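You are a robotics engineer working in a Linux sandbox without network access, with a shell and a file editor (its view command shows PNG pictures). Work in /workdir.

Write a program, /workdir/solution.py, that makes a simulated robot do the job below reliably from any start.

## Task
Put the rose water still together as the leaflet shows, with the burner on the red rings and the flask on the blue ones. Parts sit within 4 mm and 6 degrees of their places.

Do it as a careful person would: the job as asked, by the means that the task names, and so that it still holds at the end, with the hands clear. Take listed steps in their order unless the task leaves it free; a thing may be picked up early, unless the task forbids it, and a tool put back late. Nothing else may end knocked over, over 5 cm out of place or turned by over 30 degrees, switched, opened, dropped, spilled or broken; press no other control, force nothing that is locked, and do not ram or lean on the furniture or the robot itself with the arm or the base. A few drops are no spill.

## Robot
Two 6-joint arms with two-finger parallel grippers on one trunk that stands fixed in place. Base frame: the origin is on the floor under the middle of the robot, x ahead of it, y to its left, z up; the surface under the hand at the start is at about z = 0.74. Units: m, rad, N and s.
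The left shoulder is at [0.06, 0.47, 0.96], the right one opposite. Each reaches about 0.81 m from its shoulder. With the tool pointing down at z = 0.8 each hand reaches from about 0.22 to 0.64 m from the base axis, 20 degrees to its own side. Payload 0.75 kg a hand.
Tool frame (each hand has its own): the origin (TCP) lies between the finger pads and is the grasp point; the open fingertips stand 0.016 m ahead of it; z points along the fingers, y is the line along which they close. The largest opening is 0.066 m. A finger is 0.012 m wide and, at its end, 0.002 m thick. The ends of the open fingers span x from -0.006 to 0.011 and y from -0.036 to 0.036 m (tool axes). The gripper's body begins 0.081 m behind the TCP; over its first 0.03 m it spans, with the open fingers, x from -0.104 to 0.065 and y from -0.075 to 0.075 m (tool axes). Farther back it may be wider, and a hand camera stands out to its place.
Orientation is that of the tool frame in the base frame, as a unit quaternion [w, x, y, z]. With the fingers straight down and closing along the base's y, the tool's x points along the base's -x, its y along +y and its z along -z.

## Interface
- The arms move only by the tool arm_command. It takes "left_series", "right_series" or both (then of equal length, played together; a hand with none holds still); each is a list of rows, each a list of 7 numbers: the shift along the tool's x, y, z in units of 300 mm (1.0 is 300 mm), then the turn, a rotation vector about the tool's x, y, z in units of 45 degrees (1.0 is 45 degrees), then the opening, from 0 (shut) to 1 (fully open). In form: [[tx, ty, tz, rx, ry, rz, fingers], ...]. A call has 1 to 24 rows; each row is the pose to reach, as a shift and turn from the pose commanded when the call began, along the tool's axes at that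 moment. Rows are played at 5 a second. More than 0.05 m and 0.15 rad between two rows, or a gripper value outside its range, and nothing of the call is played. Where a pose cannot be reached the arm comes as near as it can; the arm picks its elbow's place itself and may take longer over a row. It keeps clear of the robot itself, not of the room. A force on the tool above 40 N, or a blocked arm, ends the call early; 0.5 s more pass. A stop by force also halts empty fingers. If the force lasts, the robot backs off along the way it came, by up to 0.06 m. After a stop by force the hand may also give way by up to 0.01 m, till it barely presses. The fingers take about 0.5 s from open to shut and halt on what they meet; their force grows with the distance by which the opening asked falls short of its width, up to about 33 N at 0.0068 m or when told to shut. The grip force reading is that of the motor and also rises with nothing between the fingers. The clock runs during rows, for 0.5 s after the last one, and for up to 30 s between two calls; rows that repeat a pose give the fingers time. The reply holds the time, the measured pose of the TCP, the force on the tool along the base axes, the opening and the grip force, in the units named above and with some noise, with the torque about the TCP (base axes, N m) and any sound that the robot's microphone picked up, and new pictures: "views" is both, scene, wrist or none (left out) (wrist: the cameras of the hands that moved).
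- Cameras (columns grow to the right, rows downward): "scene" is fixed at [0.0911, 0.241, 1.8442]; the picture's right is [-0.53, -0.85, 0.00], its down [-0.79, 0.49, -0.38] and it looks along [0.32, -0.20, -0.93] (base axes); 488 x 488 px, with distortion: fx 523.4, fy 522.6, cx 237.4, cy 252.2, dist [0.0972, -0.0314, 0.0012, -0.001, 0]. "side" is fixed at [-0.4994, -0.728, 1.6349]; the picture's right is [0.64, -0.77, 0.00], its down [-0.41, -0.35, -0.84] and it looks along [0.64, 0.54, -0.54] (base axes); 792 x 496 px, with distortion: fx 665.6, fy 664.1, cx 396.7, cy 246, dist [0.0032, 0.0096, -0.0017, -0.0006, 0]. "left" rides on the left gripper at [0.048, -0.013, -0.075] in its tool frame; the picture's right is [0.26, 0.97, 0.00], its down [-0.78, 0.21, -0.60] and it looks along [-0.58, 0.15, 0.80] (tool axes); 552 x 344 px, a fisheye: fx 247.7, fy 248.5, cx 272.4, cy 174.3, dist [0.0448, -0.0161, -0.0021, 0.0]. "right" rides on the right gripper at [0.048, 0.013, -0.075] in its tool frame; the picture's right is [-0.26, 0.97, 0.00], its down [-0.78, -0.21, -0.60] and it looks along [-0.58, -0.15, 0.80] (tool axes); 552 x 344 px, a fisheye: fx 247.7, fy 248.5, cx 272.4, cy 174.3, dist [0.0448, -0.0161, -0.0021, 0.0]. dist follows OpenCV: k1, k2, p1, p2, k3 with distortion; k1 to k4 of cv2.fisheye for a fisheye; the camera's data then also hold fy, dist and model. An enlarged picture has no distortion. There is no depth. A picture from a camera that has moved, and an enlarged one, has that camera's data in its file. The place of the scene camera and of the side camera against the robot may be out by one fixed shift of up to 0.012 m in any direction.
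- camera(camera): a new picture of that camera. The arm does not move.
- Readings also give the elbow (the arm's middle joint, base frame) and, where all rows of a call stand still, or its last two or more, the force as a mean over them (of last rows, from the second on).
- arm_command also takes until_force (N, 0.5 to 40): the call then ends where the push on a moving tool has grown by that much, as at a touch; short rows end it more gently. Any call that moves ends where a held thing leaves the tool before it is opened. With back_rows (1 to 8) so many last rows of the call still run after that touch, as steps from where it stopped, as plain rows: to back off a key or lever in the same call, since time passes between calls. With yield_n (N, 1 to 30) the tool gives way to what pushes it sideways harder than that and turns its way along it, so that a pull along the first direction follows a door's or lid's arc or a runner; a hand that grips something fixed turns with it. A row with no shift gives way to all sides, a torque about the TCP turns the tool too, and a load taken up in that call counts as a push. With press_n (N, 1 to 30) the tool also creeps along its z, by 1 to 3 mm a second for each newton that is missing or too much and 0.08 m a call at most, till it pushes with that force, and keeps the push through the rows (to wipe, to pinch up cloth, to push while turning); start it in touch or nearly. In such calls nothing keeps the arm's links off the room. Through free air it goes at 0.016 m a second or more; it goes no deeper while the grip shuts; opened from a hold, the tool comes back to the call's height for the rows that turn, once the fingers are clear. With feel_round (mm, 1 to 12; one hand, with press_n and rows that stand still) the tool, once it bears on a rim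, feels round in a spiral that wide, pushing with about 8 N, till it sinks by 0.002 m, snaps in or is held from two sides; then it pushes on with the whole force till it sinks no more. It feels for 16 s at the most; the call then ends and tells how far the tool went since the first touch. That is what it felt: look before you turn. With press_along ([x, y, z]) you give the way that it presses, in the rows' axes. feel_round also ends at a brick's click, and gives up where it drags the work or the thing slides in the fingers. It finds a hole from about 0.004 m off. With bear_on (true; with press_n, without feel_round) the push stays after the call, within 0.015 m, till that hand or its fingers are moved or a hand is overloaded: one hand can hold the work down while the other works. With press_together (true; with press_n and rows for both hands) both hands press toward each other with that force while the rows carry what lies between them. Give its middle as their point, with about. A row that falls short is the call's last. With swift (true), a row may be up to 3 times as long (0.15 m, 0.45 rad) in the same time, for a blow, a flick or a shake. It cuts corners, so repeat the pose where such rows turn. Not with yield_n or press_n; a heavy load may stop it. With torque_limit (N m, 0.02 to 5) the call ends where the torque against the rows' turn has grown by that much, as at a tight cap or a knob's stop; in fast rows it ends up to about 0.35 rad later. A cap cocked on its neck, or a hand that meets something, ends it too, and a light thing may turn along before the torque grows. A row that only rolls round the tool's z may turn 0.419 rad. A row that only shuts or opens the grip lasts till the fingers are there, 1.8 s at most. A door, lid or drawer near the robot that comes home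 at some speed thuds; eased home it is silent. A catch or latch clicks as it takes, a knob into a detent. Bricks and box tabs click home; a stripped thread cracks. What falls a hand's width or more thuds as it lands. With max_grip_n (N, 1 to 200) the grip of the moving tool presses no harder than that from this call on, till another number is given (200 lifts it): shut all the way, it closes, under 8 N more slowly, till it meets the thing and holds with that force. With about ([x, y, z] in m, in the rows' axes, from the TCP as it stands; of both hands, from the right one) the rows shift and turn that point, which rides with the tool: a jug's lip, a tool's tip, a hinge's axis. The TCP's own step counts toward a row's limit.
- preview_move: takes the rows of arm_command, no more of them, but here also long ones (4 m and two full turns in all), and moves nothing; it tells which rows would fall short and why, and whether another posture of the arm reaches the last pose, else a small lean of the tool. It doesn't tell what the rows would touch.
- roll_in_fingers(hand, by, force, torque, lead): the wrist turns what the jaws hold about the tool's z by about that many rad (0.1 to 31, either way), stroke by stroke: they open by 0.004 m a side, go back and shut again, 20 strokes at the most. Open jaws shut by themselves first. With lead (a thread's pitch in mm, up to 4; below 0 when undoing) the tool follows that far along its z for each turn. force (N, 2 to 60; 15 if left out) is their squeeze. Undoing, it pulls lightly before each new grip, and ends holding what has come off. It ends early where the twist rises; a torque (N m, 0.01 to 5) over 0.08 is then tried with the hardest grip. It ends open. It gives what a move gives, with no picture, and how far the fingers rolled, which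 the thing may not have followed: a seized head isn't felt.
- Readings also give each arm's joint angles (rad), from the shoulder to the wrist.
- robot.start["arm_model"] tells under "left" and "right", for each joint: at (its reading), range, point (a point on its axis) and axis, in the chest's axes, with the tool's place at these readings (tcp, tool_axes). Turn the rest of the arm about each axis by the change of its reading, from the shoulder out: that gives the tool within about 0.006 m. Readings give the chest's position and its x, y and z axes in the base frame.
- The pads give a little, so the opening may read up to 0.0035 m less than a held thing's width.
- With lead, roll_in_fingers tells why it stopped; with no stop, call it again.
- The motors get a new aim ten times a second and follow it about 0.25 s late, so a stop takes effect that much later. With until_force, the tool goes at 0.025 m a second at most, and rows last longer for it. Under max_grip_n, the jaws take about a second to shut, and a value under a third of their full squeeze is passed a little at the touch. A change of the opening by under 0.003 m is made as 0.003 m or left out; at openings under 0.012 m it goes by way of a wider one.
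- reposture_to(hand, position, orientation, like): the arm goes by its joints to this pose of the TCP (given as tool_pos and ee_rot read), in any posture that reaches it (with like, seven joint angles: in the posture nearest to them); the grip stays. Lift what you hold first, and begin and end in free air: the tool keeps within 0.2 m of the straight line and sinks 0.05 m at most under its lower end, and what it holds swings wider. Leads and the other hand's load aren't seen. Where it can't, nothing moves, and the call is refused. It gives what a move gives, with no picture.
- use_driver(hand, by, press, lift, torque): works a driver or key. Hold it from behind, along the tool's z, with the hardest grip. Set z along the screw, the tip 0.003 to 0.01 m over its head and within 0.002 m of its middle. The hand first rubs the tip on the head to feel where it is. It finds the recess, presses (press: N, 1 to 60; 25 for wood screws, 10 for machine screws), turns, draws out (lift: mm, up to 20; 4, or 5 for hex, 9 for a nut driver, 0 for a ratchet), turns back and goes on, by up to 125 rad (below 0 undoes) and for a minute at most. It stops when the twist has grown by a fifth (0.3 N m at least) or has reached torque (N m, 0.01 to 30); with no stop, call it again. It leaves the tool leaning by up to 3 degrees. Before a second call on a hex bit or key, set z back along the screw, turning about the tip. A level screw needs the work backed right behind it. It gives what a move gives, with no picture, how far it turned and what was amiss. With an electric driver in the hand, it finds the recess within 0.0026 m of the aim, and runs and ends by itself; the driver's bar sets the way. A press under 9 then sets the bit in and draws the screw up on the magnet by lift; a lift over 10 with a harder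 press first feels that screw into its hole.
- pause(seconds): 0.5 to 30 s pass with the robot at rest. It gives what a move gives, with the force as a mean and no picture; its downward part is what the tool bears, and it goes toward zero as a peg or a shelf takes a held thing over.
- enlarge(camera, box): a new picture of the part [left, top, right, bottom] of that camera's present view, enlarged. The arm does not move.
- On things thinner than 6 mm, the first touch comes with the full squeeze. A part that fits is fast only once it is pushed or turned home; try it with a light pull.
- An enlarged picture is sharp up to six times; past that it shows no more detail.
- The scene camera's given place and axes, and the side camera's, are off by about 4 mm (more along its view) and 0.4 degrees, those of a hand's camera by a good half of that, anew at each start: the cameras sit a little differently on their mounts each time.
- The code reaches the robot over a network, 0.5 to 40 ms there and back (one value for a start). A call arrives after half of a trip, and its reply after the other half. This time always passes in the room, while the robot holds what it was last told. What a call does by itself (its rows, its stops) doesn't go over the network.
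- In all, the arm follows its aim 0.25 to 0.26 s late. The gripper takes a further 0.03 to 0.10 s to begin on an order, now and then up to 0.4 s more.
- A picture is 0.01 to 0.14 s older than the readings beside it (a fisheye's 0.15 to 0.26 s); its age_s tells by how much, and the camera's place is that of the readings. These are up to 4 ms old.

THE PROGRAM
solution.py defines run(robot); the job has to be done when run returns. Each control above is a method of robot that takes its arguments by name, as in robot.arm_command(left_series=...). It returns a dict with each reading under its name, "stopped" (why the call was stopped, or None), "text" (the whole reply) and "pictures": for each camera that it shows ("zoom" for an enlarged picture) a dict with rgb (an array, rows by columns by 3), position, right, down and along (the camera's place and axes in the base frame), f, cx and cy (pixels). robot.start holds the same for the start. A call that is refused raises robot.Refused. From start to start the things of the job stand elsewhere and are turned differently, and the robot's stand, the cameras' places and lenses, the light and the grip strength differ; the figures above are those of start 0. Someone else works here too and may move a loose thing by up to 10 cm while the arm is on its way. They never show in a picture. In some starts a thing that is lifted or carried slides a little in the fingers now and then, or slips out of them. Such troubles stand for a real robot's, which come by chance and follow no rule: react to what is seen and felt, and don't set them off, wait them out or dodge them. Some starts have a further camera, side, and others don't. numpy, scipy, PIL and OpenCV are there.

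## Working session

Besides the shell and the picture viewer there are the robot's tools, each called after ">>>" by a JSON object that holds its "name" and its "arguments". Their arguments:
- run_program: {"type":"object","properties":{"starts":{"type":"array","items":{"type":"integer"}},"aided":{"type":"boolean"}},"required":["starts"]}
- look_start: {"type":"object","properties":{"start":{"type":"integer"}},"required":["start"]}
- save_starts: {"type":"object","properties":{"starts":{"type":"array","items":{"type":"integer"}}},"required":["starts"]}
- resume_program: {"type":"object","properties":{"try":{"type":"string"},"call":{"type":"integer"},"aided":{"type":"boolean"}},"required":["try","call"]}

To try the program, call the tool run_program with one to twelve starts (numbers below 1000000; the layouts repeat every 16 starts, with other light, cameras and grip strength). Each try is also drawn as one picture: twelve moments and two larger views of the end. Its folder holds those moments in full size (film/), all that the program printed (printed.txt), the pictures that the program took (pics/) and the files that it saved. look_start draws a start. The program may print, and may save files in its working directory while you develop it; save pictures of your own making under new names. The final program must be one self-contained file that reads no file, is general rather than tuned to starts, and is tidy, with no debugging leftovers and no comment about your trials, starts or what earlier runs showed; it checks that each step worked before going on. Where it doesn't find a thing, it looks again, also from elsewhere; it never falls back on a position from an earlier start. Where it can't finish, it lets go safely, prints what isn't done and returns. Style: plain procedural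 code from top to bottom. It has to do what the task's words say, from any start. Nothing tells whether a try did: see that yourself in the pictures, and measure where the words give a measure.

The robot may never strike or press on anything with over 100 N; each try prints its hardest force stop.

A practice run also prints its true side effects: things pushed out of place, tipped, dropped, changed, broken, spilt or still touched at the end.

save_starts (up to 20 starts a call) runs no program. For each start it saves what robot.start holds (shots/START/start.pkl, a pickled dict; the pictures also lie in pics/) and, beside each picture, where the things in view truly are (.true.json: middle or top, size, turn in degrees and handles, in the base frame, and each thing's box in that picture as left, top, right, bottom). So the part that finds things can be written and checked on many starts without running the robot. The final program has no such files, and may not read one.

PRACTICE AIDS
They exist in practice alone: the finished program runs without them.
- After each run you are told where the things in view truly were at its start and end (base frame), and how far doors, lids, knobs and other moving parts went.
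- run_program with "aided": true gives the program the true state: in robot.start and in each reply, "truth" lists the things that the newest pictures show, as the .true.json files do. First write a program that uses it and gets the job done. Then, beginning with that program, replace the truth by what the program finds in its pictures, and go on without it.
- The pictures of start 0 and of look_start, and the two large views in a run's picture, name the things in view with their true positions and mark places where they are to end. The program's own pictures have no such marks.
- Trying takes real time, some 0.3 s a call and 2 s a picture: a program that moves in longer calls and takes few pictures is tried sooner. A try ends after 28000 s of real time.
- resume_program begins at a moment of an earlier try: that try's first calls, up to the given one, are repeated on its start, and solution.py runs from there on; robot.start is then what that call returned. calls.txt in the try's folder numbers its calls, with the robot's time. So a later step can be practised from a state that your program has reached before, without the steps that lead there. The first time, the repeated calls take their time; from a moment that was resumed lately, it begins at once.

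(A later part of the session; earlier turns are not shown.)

```bash
cd /workdir && ls src dev runs && wc -l src/* && cat build.sh && cat dev/hooks.py && cat dev/ed.py
```

```text
dev:
aided.py
ba.py
ba0.py
ba1.py
baf.py
e1.py
e2.py
e3.py
e4.py
e5.py
e6.py
e7.py
e8.py
e9.py
ed.py
hooks.py
kin0.py
lg.py
sn.py
t.py
t1.py
t10.py
t11.py
t12.py
t13.py
t14.py
t15.py
t16.py
t17.py
t18.py
t19.py
t2.py
t20.py
t21.py
t22.py
t23.py
t24.py
t3.py
t4.py
t5.py
t6.py
t7.py
t8.py
t9.py
vz.py

runs:
002_start0
003_start1
005_start11
006_start11
006_start3
007_start15
008_start15
009_start13
010_start13
011_start11
011_start3
011_start8
012_start11
012_start7
012_start8
013_start11
013_start8
014_start11
015_start11
016_start11
016_start8
017_start11
018_start0
018_start12
018_start14
018_start6
018_start7
018_start8
019_start1
019_start14
019_start7
019_start8
020_start99
021_start100
021_start101
021_start103
021_start105
021_start106
021_start108
021_start109
021_start14
021_start96
021_start97
021_start98

src:
00_head.py
10_solid.py
15_dist.py
20_tables.py
21_shapes.py
22_job.py
25_arm.py
27_world.py
30_vision.py
35_space.py
40_motion.py
45_look.py
50_survey.py
60_plan.py
70_work.py
80_run.py
  100 src/00_head.py
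  135 src/10_solid.py
   22 src/15_dist.py
   55 src/20_tables.py
   55 src/21_shapes.py
   55 src/22_job.py
   67 src/25_arm.py
  164 src/27_world.py
  212 src/30_vision.py
   80 src/35_space.py
  110 src/40_motion.py
  118 src/45_look.py
  349 src/50_survey.py
  216 src/60_plan.py
  169 src/70_work.py
   79 src/80_run.py
 1986 total
#!/bin/sh
cd /workdir; cat src/*.py "$@" > solution.py; python -m py_compile solution.py
# ---- dev hooks
import pickle,time,sys,traceback,os
np.set_printoptions(precision=1,suppress=True,linewidth=200)
NM={'still base':'base','spirit burner':'burner','wick holder':'wick','stove ring':'stove','copper boiler':'boiler','brass column':'column','petal basket':'basket','onion dome':'dome','blue flask':'flask','small funnel':'funnel','tripod':'tripod','cooling bucket':'bucket','cooling coil':'coil','swan neck pipe':'pipe','thermometer':'thermometer','still leaflet':'leaflet'}
DEV={'n':0,'pic':0,'truth':{},'t':0,'depth':0,'t0':time.time()}
def log(*a):
    with open('log.txt','a') as f: print('%d p%d'%(DEV['n'],DEV['pic']),*a,file=f)
def keep(kind,world,**kw):
    with open('snap.pkl','ab') as f: pickle.dump({'kind':kind,'n':DEV['n'],'pic':DEV['pic'],'world':{k:v for k,v in world.items() if k!='lenses'},'truth':DEV['truth'],**kw},f)
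class Spy:
    def __init__(s,r): s.r=r; s.start=r.start; s.Refused=r.Refused; s.see(r.start)
    def see(s,r):
        for t in r.get('truth') or []: DEV['truth'][NM.get(t['name'],t['name'])]=t
        for p in r.get('pictures',{}).values(): p['pic']=DEV['pic']
    def __getattr__(s,k):
        def f(**kw):
            r=getattr(s.r,k)(**kw); DEV['n']+=1; DEV['pic']+=bool(r.get('pictures')); s.see(r)
            if 'left_force' in r: DEV['last']=r
            ex=[l for l in r['text'].split('\n') if not l.startswith(('left_','right_','time','chest','left joints','right joints','stops so','picture'))]
            if ex and k not in('enlarge','camera'): log('TEXT',ex)
            return r
        return f
def wrapf(name,after=None,before=None):
    g=globals(); f=g[name]
    def w(*a,**k):
        b=before(*a,**k) if before else None
        r=f(*a,**k)
        if after: after(r,b,*a,**k)
        return r
    g[name]=w
def _cb(world,views,name,spreads,beside=(),pivot=None):
    keep('confirm',world,views=[{k:x for k,x in v.items() if k not in('rgb','tone','maps')} for v in views],name=name,spreads=spreads,beside=beside,pivot=pivot)
    return world['pose'][name]@pose(SHAPES[name]['middle']),[where(world,h) for h in HANDS]
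def _ca(r,b,world,views,name,spreads,beside=(),pivot=None):
    d=difference(world['pose'][name]@pose(SHAPES[name]['middle']),b[0])
    log('  see' if r else '  NOTSEEN',name,' '.join('%s%.2f/%d'%(v['eye'][0],*match_of(world,[v],[name])) for v in views),'d',d[:3]*1e3,d[3:]/DEG,'hands %.1f %.1f'%tuple(norm(where(world,h)[:3,3]-t[:3,3])*1e3 for h,t in zip(HANDS,b[1])),
        ('off %s %.1f'%((where(world,name)[:3,3]-seat_of(world,name)[:3,3])*1e3,angle_between(where(world,name)[:3,2],UP)/DEG) if len(views)>1 and name in STEPS else ''))
wrapf('confirm',_ca,_cb)
wrapf('look_around',lambda r,b,robot,world,h:log('  around',h,difference(where(world,h),b)*1e3),lambda robot,world,h:where(world,h))
wrapf('settle',lambda r,b,robot,world,h,goal,point,tol,**k:log('  settle',DEV['n']-b[0],b[1],'->',(apply(where(world,h),point)-apply(goal,point))*1e3),lambda robot,world,h,goal,point,tol,**k:(DEV['n'],(apply(where(world,h),point)-apply(goal,point))*1e3))
wrapf('glide',lambda r,b,robot,world,h,goal,*a:log('   glide',(where(world,h)[:3,3]-goal[:3,3])*1e3,'F',DEV['last'][h+'_force']))
wrapf('grasp',lambda r,b,robot,world,h,name,grip:log('  width %.1f of %.0f'%(world[h]['width']*1e3,grip['width']*1e3),DEV['last'][h+'_grip_force']),lambda robot,world,h,name,grip:log('GRASP',name,h,'tilt %.0f'%(angle_between(-grip['tool'][:3,2],UP)/DEG*np.sign(-grip['tool'][2,0])),'w',grip['width'],'q',reach(world,h,where(world,name)@grip['tool'])))
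wrapf('mount',lambda r,b,robot,world,name:log('DONE',name,misplacement(world,name)[0]*1e3,'%.1f'%(misplacement(world,name)[1]/DEG),{k:DEV['truth'].get(name,{}).get(k) for k in('centre','tilt','foot_top_z')},'real %d cpu %d'%(time.time()-DEV['t0'],time.process_time())),lambda robot,world,name:keep('mount',world,name=name))
def _fa(r,b,robot,world,h,way,pace):
    load=held_by(world,h)
    with open('follow.pkl','ab') as f: pickle.dump(dict(n=DEV['n'],h=h,goal=way[-1],aim=world[h]['aim'],q=world[h]['q'],q0=b,sense=DEV['sense'][-1],load=load,pace=pace,at=load and apply(world['pose'][load],SHAPES[load]['middle']),F=DEV['last'][h+'_force']),f)
wrapf('lead',lambda r,b,world,h,q,sense:DEV.update(sense=sense))
wrapf('follow',_fa,lambda robot,world,h,way,pace:world[h]['q'])
def sub(f,a,b):
    s=open(f).read(); assert a in s,(f,a); open(f,'w').write(s.replace(a,b))
def cut(f,a,b,new):
    s=open(f).read(); i=s.index(a); j=s.index(b,i+1) if b else len(s); open(f,'w').write(s[:i]+new+s[j:])
```

```bash
cd /workdir && cat src/00_head.py src/10_solid.py src/15_dist.py && cut -c1-200 src/20_tables.py | head -60
```

```text
"""Puts the rose water still together in the order of its leaflet.

Every part has a shape model.  The models' edges are fitted to the pictures, and one Kalman
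filter keeps the poses of the parts, the cameras and the hands.  Each part is then picked,
lined up over its seat by sight, set down and checked before the next one is begun.
Lengths are in metres, except in the shape tables, which are in millimetres.
"""
import collections
import contextlib
import functools

import cv2
import numpy as np
from scipy.linalg import block_diag
from scipy.spatial import ConvexHull, KDTree
from scipy.spatial.transform import Rotation

MM = 0.001
DEG = np.pi / 180
UP = np.array([0.0, 0.0, 1.0])
TABLE = 0.74
HANDS = ("left", "right")


# ---------------------------------------------------------------- poses (4 x 4 matrices)

def norm(v):
    return np.sqrt(np.sum(np.square(v), axis=-1))


def unit(v):
    return v / np.maximum(norm(v), 1e-12)[..., None]


def turn(vector):
    return cv2.Rodrigues(np.asarray(vector, float))[0]


def turn_vector(rotation):
    return Rotation.from_matrix(rotation).as_rotvec()


def about(axis, angle):
    """Rotation matrices about the x (0), y (1) or z (2) axis, for one angle or many."""
    i, j = (axis + 1) % 3, (axis + 2) % 3
    out = np.zeros(np.shape(angle) + (3, 3))
    out[..., axis, axis] = 1
    out[..., i, i] = out[..., j, j] = np.cos(angle)
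    out[..., j, i] = np.sin(angle)
    out[..., i, j] = -out[..., j, i]
    return out


def angle_between(a, b):
    return np.arccos(np.clip(np.sum(a * b, axis=-1), -1, 1))


def swing(a, b):
    """The shortest rotation that takes the direction a to the direction b."""
    return turn(unit(np.cross(a, b) + [1e-10, 0, 0]) * angle_between(a, b))


def wrap(angle):
    return (angle + np.pi) % (2 * np.pi) - np.pi


def pose(position=(0, 0, 0), rotation=np.eye(3)):
    many = np.broadcast_shapes(np.shape(position)[:-1], np.shape(rotation)[:-2])
    out = np.zeros(many + (4, 4))
    out[..., :3, :3], out[..., :3, 3], out[..., 3, 3] = rotation, position, 1
    return out


def inverse(t):
    back = np.swapaxes(t[..., :3, :3], -1, -2)
    return pose(-(back @ t[..., :3, 3:])[..., 0], back)


def apply(t, points):
    moved = points @ np.swapaxes(t[..., :3, :3], -1, -2)
    return moved + (t[..., None, :3, 3] if np.ndim(points) > 1 else t[..., :3, 3])


def shifted(t, shift):
    return pose(t[..., :3, 3] + shift, t[..., :3, :3])


def nudged(t, step):
    return pose(t[:3, 3] + step[:3], turn(step[3:]) @ t[:3, :3])


def difference(a, b):
    """The step for which nudged(b, step) is a."""
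    return np.r_[a[:3, 3] - b[:3, 3], turn_vector(a[:3, :3] @ b[:3, :3].T)]


def heading(v):
    return np.arctan2(v[..., 1], v[..., 0])


# ---------------------------------------------------------------- solids and their edges
# A cone row is: foot (3), axis (3), length, foot radius, head radius, faces outward.
# A crease row is: point (3), tangent (3), the normals of its two faces (6), length, convex.

def lathe(profile, at=(0, 0, 0)):
    """A solid of revolution; the profile (radius, height) runs out, up, in and down."""
    points, at = np.array(profile, float) * MM, np.array(at) * MM
    steps = np.roll(points, -1, axis=0) - points
    normals = unit(np.c_[steps[:, 1], -steps[:, 0]])
    cones, creases = [], []
    for i, ((r, z), (dr, dz)) in enumerate(zip(points, steps)):
        if r > 0 or dr > 0:
            axis = UP if dz >= 0 else -UP
            cones.append([*(at + z * UP), *axis, max(abs(dz), 1e-5), r, r + dr, dz > 1e-4])
        if r > 0:
            count = int(16 + 1700 * r)
            angles = (np.arange(count) + 0.37 * i) * 2 * np.pi / count
            out = np.c_[np.cos(angles), np.sin(angles), np.zeros(count)]
            faces = [out * n[0] + UP * n[1] for n in (normals[i - 1], normals[i])]
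            facts = [2 * np.pi * r / count, normals[i - 1] @ steps[i] < 0]
            creases.append(np.hstack([at + r * out + z * UP, np.cross(UP, out), *faces,
                                      np.tile(facts, (count, 1))]))
    return {"cones": cones, "creases": creases, "lathes": [(at, points)]}


def tube(path, radius):
    path, r = np.array(path, float) * MM, radius * MM
    cones = [[*a, *unit(b - a), norm(b - a), r, r, 1] for a, b in zip(path, path[1:])]
    return {"cones": cones, "rods": cones}


def block(corners, spacing=8):
    """The convex hull of some corners."""
    hull = ConvexHull(np.array(corners, float) * MM)
    creases = []
    for i, neighbours in enumerate(hull.neighbors):
        for k, j in enumerate(neighbours):
            first, second = hull.equations[[i, j], :3]
            if j > i and first @ second < 0.999:
                a, b = hull.points[np.delete(hull.simplices[i], k)]
                count = int(norm(b - a) / (spacing * MM)) + 1
                along = (np.arange(count)[:, None] + 0.5) / count
                facts = np.r_[unit(b - a), first, second, norm(b - a) / count, 1]
                creases.append(np.hstack([a + along * (b - a), np.tile(facts, (count, 1))]))
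    return {"creases": creases, "blocks": [np.unique(hull.equations.round(7), axis=0)]}


def box(xs, ys, zs):
    return block([(x, y, z) for x in xs for y in ys for z in zs])


def solid(*pieces):
    out = {key: [item for piece in pieces for item in piece.get(key, [])]
           for key in ("cones", "rods", "creases", "lathes", "blocks")}
    out["cones"], out["rods"] = (np.reshape(out[key], (-1, 10)) for key in ("cones", "rods"))
    out["creases"] = np.vstack(out["creases"] + [np.zeros((0, 14))])
    points = [out["creases"][:, :3]]
    for cone in out["cones"][out["cones"][:, 9] > 0]:
        angles = np.linspace(0, 2 * np.pi, int(6 + 700 * cone[7]), endpoint=False)
        ring = about(2, angles)[:, :, 0] @ swing(UP, cone[3:6]).T
        points += [cone[:3] + part * cone[6] * cone[3:6] + ring * np.interp(part, (0, 1), cone[7:9])
                   for part in np.linspace(0, 1, int(cone[6] / (9 * MM)) + 2)]
    points = np.vstack(points)
    out["hull"] = points[ConvexHull(points).vertices]
    out["skin"] = points[np.unique(np.round(points / (9 * MM)), axis=0, return_index=True)[1]]
    out["middle"] = (points.min(axis=0) + points.max(axis=0)) / 2
    out["radius"] = norm(points - out["middle"]).max()
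    return out


def hides(shape, points, eye):
    """Which of the points the solid hides from the eye (all in the solid's frame)."""
    hidden = np.zeros(len(points), bool)
    rays = eye - points
    along = np.clip(np.sum((shape["middle"] - points) * rays, axis=1) / norm(rays) ** 2, 0, 1)
    near = np.flatnonzero(norm(points + along[:, None] * rays - shape["middle"]) < shape["radius"])
    if not len(near):
        return hidden
    points, rays, cones = points[near], rays[near], shape["cones"]
    if len(cones):
        foot, axis, length = cones[:, :3], cones[:, 3:6], cones[:, 6]
        slope = (cones[:, 8] - cones[:, 7]) / length
        z, dz = points @ axis.T - np.sum(foot * axis, axis=1), rays @ axis.T
        r, dr = cones[:, 7] + slope * z, slope * dz
        a = np.sum(rays * rays, axis=1)[:, None] - dz * dz - dr * dr + 1e-18
        b = np.sum(points * rays, axis=1)[:, None] - rays @ foot.T - z * dz - r * dr
        c = (np.sum(points * points, axis=1)[:, None] - 2 * points @ foot.T
             + np.sum(foot * foot, axis=1) - z * z - r * r)
        i, j = np.nonzero(b * b > a * c)
        a, b, c, z, dz = (m[i, j] for m in (a, b, c, z, dz))
        for sign in (-1, 1):
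            t = (sign * np.sqrt(b * b - a * c) - b) / a
            height = z + t * dz
            hidden[near[i[(t > 0) & (t < 1) & (height >= 0) & (height <= length[j])]]] = True
    for planes in shape["blocks"]:
        rate = rays @ planes[:, :3].T + 1e-15
        t = -(points @ planes[:, :3].T + planes[:, 3]) / rate
        enters = np.where(rate < 0, t, 0).max(axis=1, initial=0)
        hidden[near] |= enters < np.where(rate > 0, t, 1).min(axis=1, initial=1)
    return hidden


def edges(shape, eye):
    """Points, tangents and weights of the solid's edges that an eye in its frame can see."""
    rows = shape["creases"]
    first, second = rows[:, 6:9], rows[:, 9:12]
    front = [np.sum(n * (eye - rows[:, :3]), axis=1) > 0 for n in (first, second)]
    sharpness = np.clip(1.6 * (0.85 - np.sum(first * second, axis=1)), 0, 0.6)
    weight = np.where(front[0] & front[1], sharpness, (front[0] != front[1]) * rows[:, 13])
    keep = (weight > 0.1) & (rows[:, 12] > 0)
    found = [(rows[keep, :3], rows[keep, 3:6], unit(first[keep] + second[keep]),
              weight[keep] * np.minimum(rows[keep, 12], 3 * MM))]

    cones = shape["cones"][shape["cones"][:, 9] > 0]
    foot, axis, length, radius = cones[:, :3], cones[:, 3:6], cones[:, 6:7], cones[:, 7:8]
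    flare = cones[:, 8:9] - radius
    height = np.sum((eye - foot) * axis, axis=1, keepdims=True)
    toward = eye - foot - height * axis
    cosine = (radius + height * flare / length) / np.maximum(norm(toward), 1e-9)[:, None]
    slant = np.hypot(length, flare)[:, 0]
    counts = np.ceil(slant / (2.5 * MM)).astype(int) * (np.abs(cosine[:, 0]) < 1)
    i = np.repeat(np.arange(len(cones)), counts)
    part = ((np.arange(len(i)) - (np.cumsum(counts) - counts)[i] + 0.5) / counts[i])[:, None]
    toward = unit(toward[i])
    across = np.cross(axis[i], toward) * np.sqrt(1 - cosine[i] ** 2)
    for out in (toward * cosine[i] + across, toward * cosine[i] - across):
        line = axis[i] * length[i] + out * flare[i]
        found.append((foot[i] + out * radius[i] + part * line, unit(line),
                      unit(out * length[i] - axis[i] * flare[i]), slant[i] / counts[i]))

    points, tangents, normals, weights = (np.concatenate(column) for column in zip(*found))
    seen = ~hides(shape, points + 0.12 * MM * normals, eye)
    return points[seen], tangents[seen], weights[seen] / (2.5 * MM)


def distance(shape, points):
    """How far the points (in the solid's frame) lie outside the solid."""
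    out = np.ones(len(points))
    for at, profile in shape["lathes"]:
        r = norm(points[:, :2] - at[:2])[:, None] - profile[:, 0]
        z = (points[:, 2] - at[2])[:, None] - profile[:, 1]
        dr, dz = (np.roll(profile, -1, axis=0) - profile).T
        part = np.clip((r * dr + z * dz) / (dr * dr + dz * dz), 0, 1)
        gap = np.sqrt(np.min((r - part * dr) ** 2 + (z - part * dz) ** 2, axis=1))
        inside = np.sum(((z < 0) != (z < dz)) & ((r * dz < z * dr) == (dz > 0)), axis=1) % 2
        out = np.minimum(out, np.where(inside, -gap, gap))
    rods = shape["rods"]
    if len(rods):
        along = points @ rods[:, 3:6].T - np.sum(rods[:, :3] * rods[:, 3:6], axis=1)
        square = (norm(points)[:, None] ** 2 - 2 * points @ rods[:, :3].T + norm(rods[:, :3]) ** 2
                  - along ** 2 + (along - np.clip(along, 0, rods[:, 6])) ** 2)
        out = np.minimum(out, np.min(np.sqrt(np.abs(square)) - rods[:, 7], axis=1))
    for planes in shape["blocks"]:
        out = np.minimum(out, np.max(points @ planes[:, :3].T + planes[:, 3], axis=1))
    return out


# ---------------------------------------------------------------- shapes (millimetres)

PROFILES = {
    "burner": [(0, 0), (22.1, 0), (23.8, 1.8), (23.8, 20.3), (23, 22), (9.9, 27.2), (9.9, 34.1),
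               (7.5, 34.1), (7.2, 33.8), (7.2, 16.4), (0, 16.4)],
    "wick": [(0, 0), (4.2, 0), (6, 1.5), (6, 12.1), (10, 12.1), (10, 14.8), (6.9, 14.8),
             (6.9, 23.8), (2.9, 23.8), (2.9, 29.3), (2, 31.2), (0, 31.2)],
    "stove": [(39.5, 0), (41.9, 0), (41.9, 65.7), (39.5, 65.7)],
    "boiler": [(0, 0), (33.6, 0), (37.2, 2.4), (37.2, 7.2), (43.7, 7.2), (49.5, 18.9),
               (50.2, 24.3), (46.4, 35.3), (42.1, 39.9), (27.9, 48.1), (27.9, 64.3), (26.6, 64.3),
               (25.7, 61.7), (25.7, 45.7), (44.6, 24.5), (33.7, 3.3), (0, 3.3)],
    "column": [(21.5, 0), (23.7, 0), (23.7, 9), (27.8, 9), (27.8, 52.9), (26.6, 52.9),
               (25.5, 50.4), (25.5, 11.7), (21.5, 11.7)],
    "basket": [(0, 0), (24.2, 0), (24.2, 28.1), (23.4, 28.1), (23.4, 22.2), (2.9, 22.2), (2.9, 43),
               (6.3, 43), (6.3, 52.4), (6, 53.5), (0, 53.5)],
    "dome": [(0, 0), (23.7, 0), (23.7, 8.7), (27.8, 8.7), (29.7, 16.7), (27.8, 25), (26.2, 27.9),
             (8.4, 43.9), (8.4, 57.8), (6.5, 57.8), (4.4, 54.2), (4.4, 42.2), (0, 42.2)],
    "flask": [(0, 0), (17.6, 0), (19.7, 1.3), (19.7, 30.8), (8.8, 39.3), (8.8, 50.2), (7.1, 50.2),
              (6.2, 49.1), (6.2, 35.2), (0, 35.2)],
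    "funnel": [(3.3, 0), (4.8, 0), (4.8, 12.2), (9.2, 12.2), (9.2, 14.3), (19, 26), (19, 33.9),
               (17.7, 33.9), (17.7, 26.6), (3.3, 13.1)],
    "tripod foot": [(37.5, 0), (43, 0), (43, 4.8), (37.5, 4.8)],
    "tripod": [(31, 82.3), (43, 82.3), (43, 89.9), (33, 89.9), (31, 88.1)],
    "bucket": [(4.7, 0), (27.9, 0), (27.9, 6.6), (36.8, 6.6), (36.8, 67), (37.7, 69.8),
               (37.7, 70.1), (35.2, 70.1), (35.2, 7.7), (7.4, 7.7), (4.7, 5.7)],
    "coil foot": [(0, 0), (2.3, 0), (3.7, 1.3), (3.7, 16.3), (12.5, 16.3), (12.5, 20.6),
                  (0, 20.6)],
    "coil": [(0, 79.7), (3.8, 79.7), (8, 83.1), (8, 102.2), (7.5, 102.2), (4.7, 98.9), (4.7, 86.9),
             (0, 86.9)],
    "thermometer": [(0, 0), (1.1, 0), (2.4, 1.7), (2.4, 16.4), (14.7, 16.4), (14.7, 27.9),
                    (0, 27.9)],
    "pipe": [(0, 36.9), (4.4, 36.9), (4.4, 46.2), (7.3, 46.2), (7.3, 49.7), (6.7, 49.7),
             (6.7, 85.9), (4.5, 85.9), (2.9, 82.2), (2.9, 68.7), (0, 68.7)],
    "pipe foot": [(0, 0), (4.2, 0), (4.2, 8.7), (7.3, 8.7), (7.3, 12.3), (0, 12.3)],
    "red inner": [(25.7, 16), (27.7, 16), (27.7, 21), (25.7, 21)],
    "red outer": [(42.9, 16), (46.7, 16), (46.7, 21), (42.9, 21)],
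    "blue inner": [(21.8, 16), (23.9, 16), (23.9, 20.6), (21.8, 20.6)],
    "blue outer": [(44.9, 16), (47.3, 16), (47.3, 21.3), (44.9, 21.3)],
}
# The coil's tube: (radius, angle in degrees, height) of its corners.
WINDING = [(0, 0, 23), (16, -28, 23.8), *np.linspace((27.9, 0, 26.3), (27.9, 1800, 71.2), 101),
           (16, 28, 74.3), (0, 0, 78.8)]
# The pipe's bent tube: (x, z) of its corners.
NECK = [(-67.2, 56.5), (-21.5, 76), (54, 57), (63.7, 48.6), (67.1, 38.6), (67.1, 12)]
# Where the red and the blue rings lie along the base.
RED, BLUE = -67, 67
# The boards' wooden sockets: x, y, bore, radius, height.
SOCKETS = {
    "boiler board": [(15.4, -112.4, 6.4, 10.9, 23.6)],
    "cooler board": [(-26.4, -101.3, 6.7, 10.5, 25), (57, -101.7, 2.9, 8.9, 25.5),
                     (9.7, -6.3, 4.7, 13, 28.7), (-110.6, 111.3, 5.6, 8.8, 63.5),
                     (22.8, 111, 4.9, 8.8, 25.6)],
}
# A finger's blade, as slices (z, least x, most x, inner y, outer y) in the tool's axes.
BLADE = [(16, -1.9, 8.3, 0.1, 0.2), (-30, -17.2, 17.2, 3.8, 21.2)]
```

```bash
cd /workdir && cat src/21_shapes.py src/22_job.py
```

```text
def turned(name, x=0):
    return lathe(PROFILES[name], (x, 0, 0))


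def rounded(piece):
    """A block that takes up room but has no sharp edges to look for."""
    return {**piece, "creases": [rows * (np.arange(14) != 12) for rows in piece["creases"]]}


def finger(side):
    def part(slices):
        return block([(x, side * y, z) for z, low, high, *ys in slices
                      for x in (low, high) for y in ys], 2)
    blade = part(BLADE)
    blade["creases"] = [rows[rows[:, 2] > -24 * MM] for rows in blade["creases"]]
    return solid(blade, rounded(part([BLADE[1], (-80, -39, 24, 8, 30)])),
                 rounded(part([(-42, 0, 24, 6, 27), (-50, 0, 28, 7, 28), (-80, 0, 28, 8, 30)])))


def shapes():
    out = {name: solid(turned(name)) for name in (
        "burner", "wick", "stove", "boiler", "column", "basket", "dome", "flask", "funnel",
        "bucket", "thermometer")}
    legs = about(2, np.array([90, 210, 330]) * DEG)[:, :2, 0] * 40.1
    out["tripod"] = solid(turned("tripod"), turned("tripod foot"),
                          *[tube([(x, y, 4), (x, y, 84)], 2.4) for x, y in legs])
    winding = [(r * np.cos(a * DEG), r * np.sin(a * DEG), z) for r, a, z in WINDING]
    out["coil"] = solid(turned("coil"), turned("coil foot"), tube(winding, 3.15))
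    out["pipe"] = solid(turned("pipe", RED), turned("pipe foot", BLUE),
                        tube([(x, 0, z) for x, z in NECK], 4.8))
    out["base"] = solid(rounded(box((-131, 126), (-62, 62), (0, 16))),
                        turned("red inner", RED), turned("red outer", RED),
                        turned("blue inner", BLUE), turned("blue outer", BLUE))
    for name, sockets in SOCKETS.items():
        out[name] = solid(rounded(box((-140, 140), (-150, 150), (0, 9.5))),
                          box((-138, 138), (-148, 148), (8, 10)),
                          *[lathe([(bore, 10), (r, 10), (r, top), (bore, top)], (x, y, 0))
                            for x, y, bore, r, top in sockets])
    sheet = [(x, y + back, z) for x in (-210, 210) for y, z in ((-96, 0), (42, 263)) for back in (0, 2)]
    out["leaflet"] = solid(block(sheet), rounded(block(
        [(x, y, z) for x in (-205, 205) for y, z in ((-90, 0), (96, 0), (44, 250))])))
    for hand in HANDS:
        out[hand] = solid(box((-38, 28), (-75, 75), (-105, -80)), box((-35, 35), (-40, 40), (-235, -105)),
                          box((-117, -38), (-24, 24), (-140, -92)))
        out[f"{hand} link 1"] = solid(box((-30, 85), (-45, 45), (0, 330)))
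        out[f"{hand} link 2"] = solid(box((-28, 28), (-42, 42), (0, 320)))
        out.update({f"{hand} finger {side}": finger(side) for side in (-1, 1)})
    return out


SHAPES = shapes()


# ---------------------------------------------------------------- the job (millimetres)

# The leaflet's steps: the part, what it sits on, its place there (x, z), how far above that place
# it is clear of everything, and how far above it the tight fit begins.
STEPS = {
    "burner": ("base", RED, 16, 5, 5),
    "wick": ("burner", 0, 22, 12, 12),
    "stove": ("base", RED, 16, 54, 5),
    "boiler": ("stove", 0, 58.5, 8, 8),
    "column": ("boiler", 0, 55.3, 9, 9),
    "basket": ("column", 0, 11.7, 41, 41),
    "dome": ("column", 0, 44.2, 22, 9),
    "flask": ("base", BLUE, 16, 5, 5),
    "funnel": ("flask", 0, 38, 12, 12),
    "tripod": ("base", BLUE, 16, 73, 5),
    "bucket": ("tripod", 0, 83.3, 7, 7),
    "coil": ("bucket", 0, -8, 78, 16),
    "pipe": ("dome", -RED, 12, 9, 9),
    "thermometer": ("pipe", RED, 69.5, 16, 16),
}
# How many ways round a part may sit; those not named are round.
WAYS_ROUND = {"tripod": 3, "pipe": 1, "base": 1}

# Where each thing can be held: height on its axis, distance from the axis (0: across the part,
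# else by its wall), width, how far the fingertips reach past that place, and a penalty.
GRIPS = {
    "burner": [(15, 0, 48, 6, 0), (32, 0, 20, 3.5, 2)],
    "wick": [(21, 0, 14, 4, 0), (6, 0, 12, 4, 2)],
    "stove": [(56, 40.7, 3, 9, 0), (10, 40.7, 3, 9, 1)],
    "boiler": [(59, 0, 56, 6, 0), (59, 26.8, 3, 6, 3)],
    "column": [(41, 0, 56, 8, 0), (28, 0, 56, 8, 0.5), (44, 26.7, 3, 8, 3)],
    "basket": [(48, 0, 13, 5, 0), (16, 0, 48, 7, 1)],
    "dome": [(52, 0, 17, 6, 0), (17, 0, 59, 6, 3)],
    "flask": [(24, 0, 40, 7, 0), (46, 0, 18, 5, 0.3)],
    "funnel": [(30, 0, 38, 4, 0), (6, 0, 10, 4, 2)],
    "tripod": [(86, 37, 12, 5, 0), (2.5, 40.2, 6, 4, 2)],
    "bucket": [(60, 36, 3, 9, 0)],
    "coil": [(94, 0, 16, 7, 0), (5, 0, 7.5, 6, 2)],
    "pipe": [(0, 0, 10, 6, 0), (-18, 0, 10, 6, 0.5), (18, 0, 10, 6, 1)],
    "thermometer": [(22, 0, 30, 4.5, 0)],
    "base": [(21, 0, 55, 1, 0), (21, 0, 48, 1, 0)],
}
# The pipe is held across the long straight stretch of its tube, the base by one of its inner rings.
GRIP_AXES = {"pipe": [pose((4 * MM, 0, 69.6 * MM), about(1, 104 * DEG))] * 3,
             "base": [pose((RED * MM, 0, 0)), pose((BLUE * MM, 0, 0))]}

# The things that the job does not move: from what, in which way (m) and how far round to look for each.
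FIXTURES = {"boiler board": (None, 0.48, 0.33, 0.17), "cooler board": ("boiler board", 0, -0.6, 0.12),
            "leaflet": ("boiler board", 0.3, -0.3, 0.11)}


class Trouble(Exception):
    """A step did not go as planned."""
```

```bash
cd /workdir && cat src/25_arm.py src/27_world.py
```

```text
# ---------------------------------------------------------------- the arms' geometry
# Joint angles are kept as six numbers, with the left arm's turned to the right arm's sense.

SHOULDER = {"left": np.array([0.06, 0.47, 0.96]), "right": np.array([0.06, -0.47, 0.96])}
SENSE = {"left": np.array([-1, 1, 1, -1, 1, -1]), "right": np.ones(6)}
UPPER_ARM, UPPER_ARM_BEND, FOREARM, HAND_LENGTH = 0.30585, 0.19595, 0.3, 0.1997
JOINT_AXES = (2, 1, 1, 2, 1, 2)
JOINT_LOW = np.array([-2.2, -0.75, 0.45, -2.8, 0.25, -2.9])
JOINT_HIGH = np.array([2.2, 1.13, 2.75, 2.8, 2.1, 2.9])
WIDEST = 0.066


def link_places(hand):
    """Where each link, and last the tool, sits in the link before it."""
    return [SHOULDER[hand], 0 * UP, about(1, UPPER_ARM_BEND) @ UP * UPPER_ARM, FOREARM * UP,
            0 * UP, 0 * UP, HAND_LENGTH * UP]


def chain(links, turns):
    """The poses of the six links and the tool, after turning the joints."""
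    out = [np.eye(4)]
    for j, axis in enumerate(JOINT_AXES):
        out.append(out[-1] @ links[j] @ pose(rotation=about(axis, turns[..., j])))
    return out[1:] + [out[-1] @ links[6]]


def tool_at(hand, q):
    """The tool's pose as the robot itself reckons it."""
    return chain([pose(place) for place in link_places(hand)], q)[6]


def jacobian(links, point):
    return np.array([np.r_[np.cross(t[:3, axis], point - t[:3, 3]), t[:3, axis]]
                     for t, axis in zip(links, JOINT_AXES)]).T


def joints_for(hand, t):
    """The inverse of tool_at; the arm comes out stretched where a pose is too far."""
    wrist = t[..., :3, 3] - HAND_LENGTH * t[..., :3, 2] - SHOULDER[hand]
    far = np.clip(norm(wrist), 0.05, UPPER_ARM + FOREARM - 1e-5)
    waist = heading(wrist)
    shoulder = (np.arctan2(norm(wrist[..., :2]), wrist[..., 2]) - UPPER_ARM_BEND
                - np.arccos((UPPER_ARM ** 2 + far ** 2 - FOREARM ** 2) / (2 * UPPER_ARM * far)))
    elbow = (np.pi + UPPER_ARM_BEND
             - np.arccos((UPPER_ARM ** 2 + FOREARM ** 2 - far ** 2) / (2 * UPPER_ARM * FOREARM)))
    m = about(1, -shoulder - elbow) @ about(2, -waist) @ t[..., :3, :3]
    return np.stack([waist, shoulder, elbow, np.arctan2(m[..., 1, 2], m[..., 0, 2]),
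                     np.arccos(np.clip(m[..., 2, 2], -1, 1)),
                     np.arctan2(m[..., 2, 1], -m[..., 2, 0])], axis=-1)


def hand_balls(opening):
    """Balls (x, y, z, radius in the tool's frame) that fill the fingers and the gripper."""
    balls = []
    for z, low, high, inset, r, count in (
            (15, -2.5, 9, 0, 1, 4), (11, -4, 10, 0, 1.8, 4), (5, -6, 11, 0, 3, 3),
            (-3, -9, 12, 0.5, 4.7, 3), (-14, -14, 14, 2, 6.2, 3), (-26, -19, 16, 3.5, 8, 3),
            (-40, -24, 20, 5, 10, 3), (-56, -31, 27, 7, 11, 3), (-70, -31, 27, 7, 11, 3)):
        balls += [(x, side * (opening / 2 / MM + inset + r), z, r)
                  for x in np.linspace(low + r, high - r, count) for side in (-1, 1)]
    balls += [(x, y, -92, 21) for x in (-21, 11) for y in (-60, -30, 0, 30, 60)]
    balls += [(x, y, -86, 17) for x in (32, 52) for y in (-13, 13)]
    balls += [(-88, 0, -116, 36), (-50, 0, -120, 24), (-8, 0, -125, 38), (0, 0, -160, 38),
              (0, 0, -200, 45)]
    return np.array(balls) * MM


# ---------------------------------------------------------------- what is known of the room
# world["pose"][name] is a frame's pose in world["parent"][name] (None: the room).
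# world["cov"] is the joint covariance of all frames, six numbers (shift, turn) for each.
# The room's frame is the robot's base as the scene camera first sees it.  A seated part's parent
# is what it sits on, and a held part's parent is the hand.
# The arms' links are frames too, so every picture from a hand also calibrates its arm.

LINK_SPREADS = np.array([(12, 11, 2, 3, 3, 16), (0.5, 0, 0, 0, 11, 0), (0, 0, 0.5, 0, 11, 0),
                         (0, 0, 0.5, 0, 0, 38), (0, 0, 0, 0, 38, 0), (0, 0, 0.5, 2, 2, 38),
                         (0.7, 0.7, 0.7, 3.5, 3.5, 3.5)]) / 1000


def set_frame(world, name, t, spread=(0, 0), parent=None):
    """Enters a frame anew; spread is (shift, turn), or six standard deviations."""
    if name not in world["slot"]:
        world["slot"][name] = len(world["cov"]) + np.arange(6)
        world["cov"] = np.pad(world["cov"], (0, 6))
    slot = world["slot"][name]
    world["pose"][name], world["parent"][name] = t, parent
    world["cov"][slot, :] = world["cov"][:, slot] = 0
    loosen(world, name, spread)


def loosen(world, name, spread, pivot=None):
    """Allows that a frame has shifted, and turned about a pivot (a thing: about its middle)."""
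    t, ways = world["pose"][name], np.diag(np.repeat(spread, 6 // len(spread)).astype(float))
    if name == "base" or name in FIXTURES:
        ways *= [1, 1, 0, 0, 0, 0.3]
    if name in STEPS and not len(SHAPES[name]["rods"]):
        ways[3:, 3:] -= np.outer(ways[3:, 3:] @ t[:3, 2], t[:3, 2])
    if name in STEPS:
        pivot = apply(t, SHAPES[name]["middle"]) if pivot is None else pivot
        ways[3:, :3] = np.cross(ways[3:, 3:], t[:3, 3] - pivot)
    world["cov"][np.ix_(world["slot"][name], world["slot"][name])] += ways.T @ ways


def lineage(world, name):
    return [name] + lineage(world, world["parent"][name]) if name else []


def where(world, name):
    return where(world, world["parent"][name]) @ world["pose"][name] if name else np.eye(4)


def middle(world, name):
    return apply(where(world, name), SHAPES[name]["middle"])


def attach(world, name, parent, spread):
    set_frame(world, name, inverse(where(world, parent)) @ where(world, name), spread, parent)


def snapshot(world):
    return {key: world[key].copy() for key in ("pose", "parent", "slot", "cov")}


def things(world, *without):
    """The names of what is known to stand on the table."""
    return [name for name in world["pose"] if name in SHAPES and name not in without
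            and not lineage(world, name)[-1].startswith(HANDS)]


def held_by(world, hand):
    return next((name for name in STEPS if world["parent"].get(name) == hand), None)


def seated(world, name):
    return name in STEPS and world["parent"].get(name) == STEPS[name][0]


def riders(world, name):
    """The parts that sit on a thing, or on one another on it."""
    return [part for part in STEPS if seated(world, part) and name in lineage(world, part)[1:]]


def lose(world, name):
    world["lost"].add(name)
    raise Trouble(f"the {name} is not seen where it should be")


def other(hand):
    return HANDS[hand == "left"]


def link_names(hand):
    return [f"{hand} link {j}" for j in range(6)] + [hand]


def arm_at(world, hand, q):
    """Where the links and the tool truly are at these joint readings."""
    return chain([world["pose"][name] for name in link_names(hand)], q - world[hand]["q"])


def reach(world, hand, t):
    """The joint readings at which the tool truly is at these poses."""
    back = SHOULDER[hand] - world["pose"][f"{hand} link 0"][:3, 3]
    q = goal = joints_for(hand, shifted(t, back))
    for _ in range(3):
        q = q + wrap(goal - joints_for(hand, shifted(arm_at(world, hand, q)[6], back)))
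    return np.where(goal[..., 2:3] > JOINT_LOW[2] - 0.1, q, goal)


def leeway(q):
    """How far (rad) the joints stay inside their easy range."""
    return np.minimum(q - JOINT_LOW, JOINT_HIGH - q).min(axis=-1)


def read_joints(reply, hand):
    """The joint readings, sharpened by the tool's position, which has more digits."""
    q = np.delete(reply[f"{hand}_joint angles"], 2) * SENSE[hand]
    links = chain([pose(place) for place in link_places(hand)], q)
    rates = jacobian(links, links[6][:3, 3])[:3]
    miss = reply[f"{hand}_tool_pos"] - links[6][:3, 3]
    return q + np.linalg.solve(rates.T @ rates + 0.04 * np.eye(6), rates.T @ miss)


def turn_arm(world, hand, q):
    """Turns the arm's frames to new joint readings; what was local to the old posture fades."""
    arm = world[hand]
    for name, axis, change in zip(link_names(hand), JOINT_AXES, q - arm["q"]):
        world["pose"][name] = world["pose"][name] @ pose(rotation=about(axis, change))
    kept, slot, home = np.exp(-norm(q - arm["q"])), world["slot"][hand], pose(HAND_LENGTH * UP)
    world["pose"][hand] = nudged(home, kept * difference(world["pose"][hand], home))
    world["cov"][slot, :] *= kept
    world["cov"][:, slot] *= kept
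    loosen(world, hand, LINK_SPREADS[6] * np.sqrt(1 - kept ** 2))
    arm["q"] = q


def take_reading(world, hand, reply):
    turn_arm(world, hand, read_joints(reply, hand))
    width = world[hand]["width"] = reply[f"{hand}_gripper_width"]
    for side in (-1, 1):
        set_frame(world, f"{hand} finger {side}", pose((0, side * width / 2, 0)), parent=hand)


def take_view(world, camera, picture):
    """A hand camera's picture comes with a fresh reading of its arm."""
    if camera in HANDS:
        tool = camera_pose(picture) @ inverse(world[camera]["mount"])
        turn_arm(world, camera, joints_for(camera, tool))
        loosen(world, camera, (0.15 * MM, 0.001))
    return view_of(picture, camera)


def new_world(start):
    """The robot and its cameras; each hand's camera is placed by the fingers that it sees."""
    world = {"pose": {}, "parent": {}, "slot": {}, "cov": np.zeros((0, 0)),
             "lenses": start["pictures"], "lost": {*FIXTURES, "base", *STEPS},
             "tried": collections.defaultdict(list), "surveys": 0}
    set_frame(world, "scene eye", camera_pose(start["pictures"]["scene"]))
    for hand in HANDS:
        q, names = read_joints(start, hand), link_names(hand)
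        world[hand] = {"q": np.zeros(6), "aim": q, "opening": WIDEST}
        for name, place, spread, parent in zip(names, link_places(hand), LINK_SPREADS, [None] + names):
            set_frame(world, name, pose(place), spread, parent)
        take_reading(world, hand, start)
        world[hand]["mount"] = inverse(where(world, hand)) @ camera_pose(start["pictures"][hand])
        set_frame(world, hand + " eye", world[hand]["mount"], (2.5 * MM, 0.15 * DEG), hand)
        fit(world, [view_of(start["pictures"][hand], hand)], [hand + " finger -1", hand + " finger 1"])
        loosen(world, hand + " eye", (0.3 * MM, 0))
    return world
```

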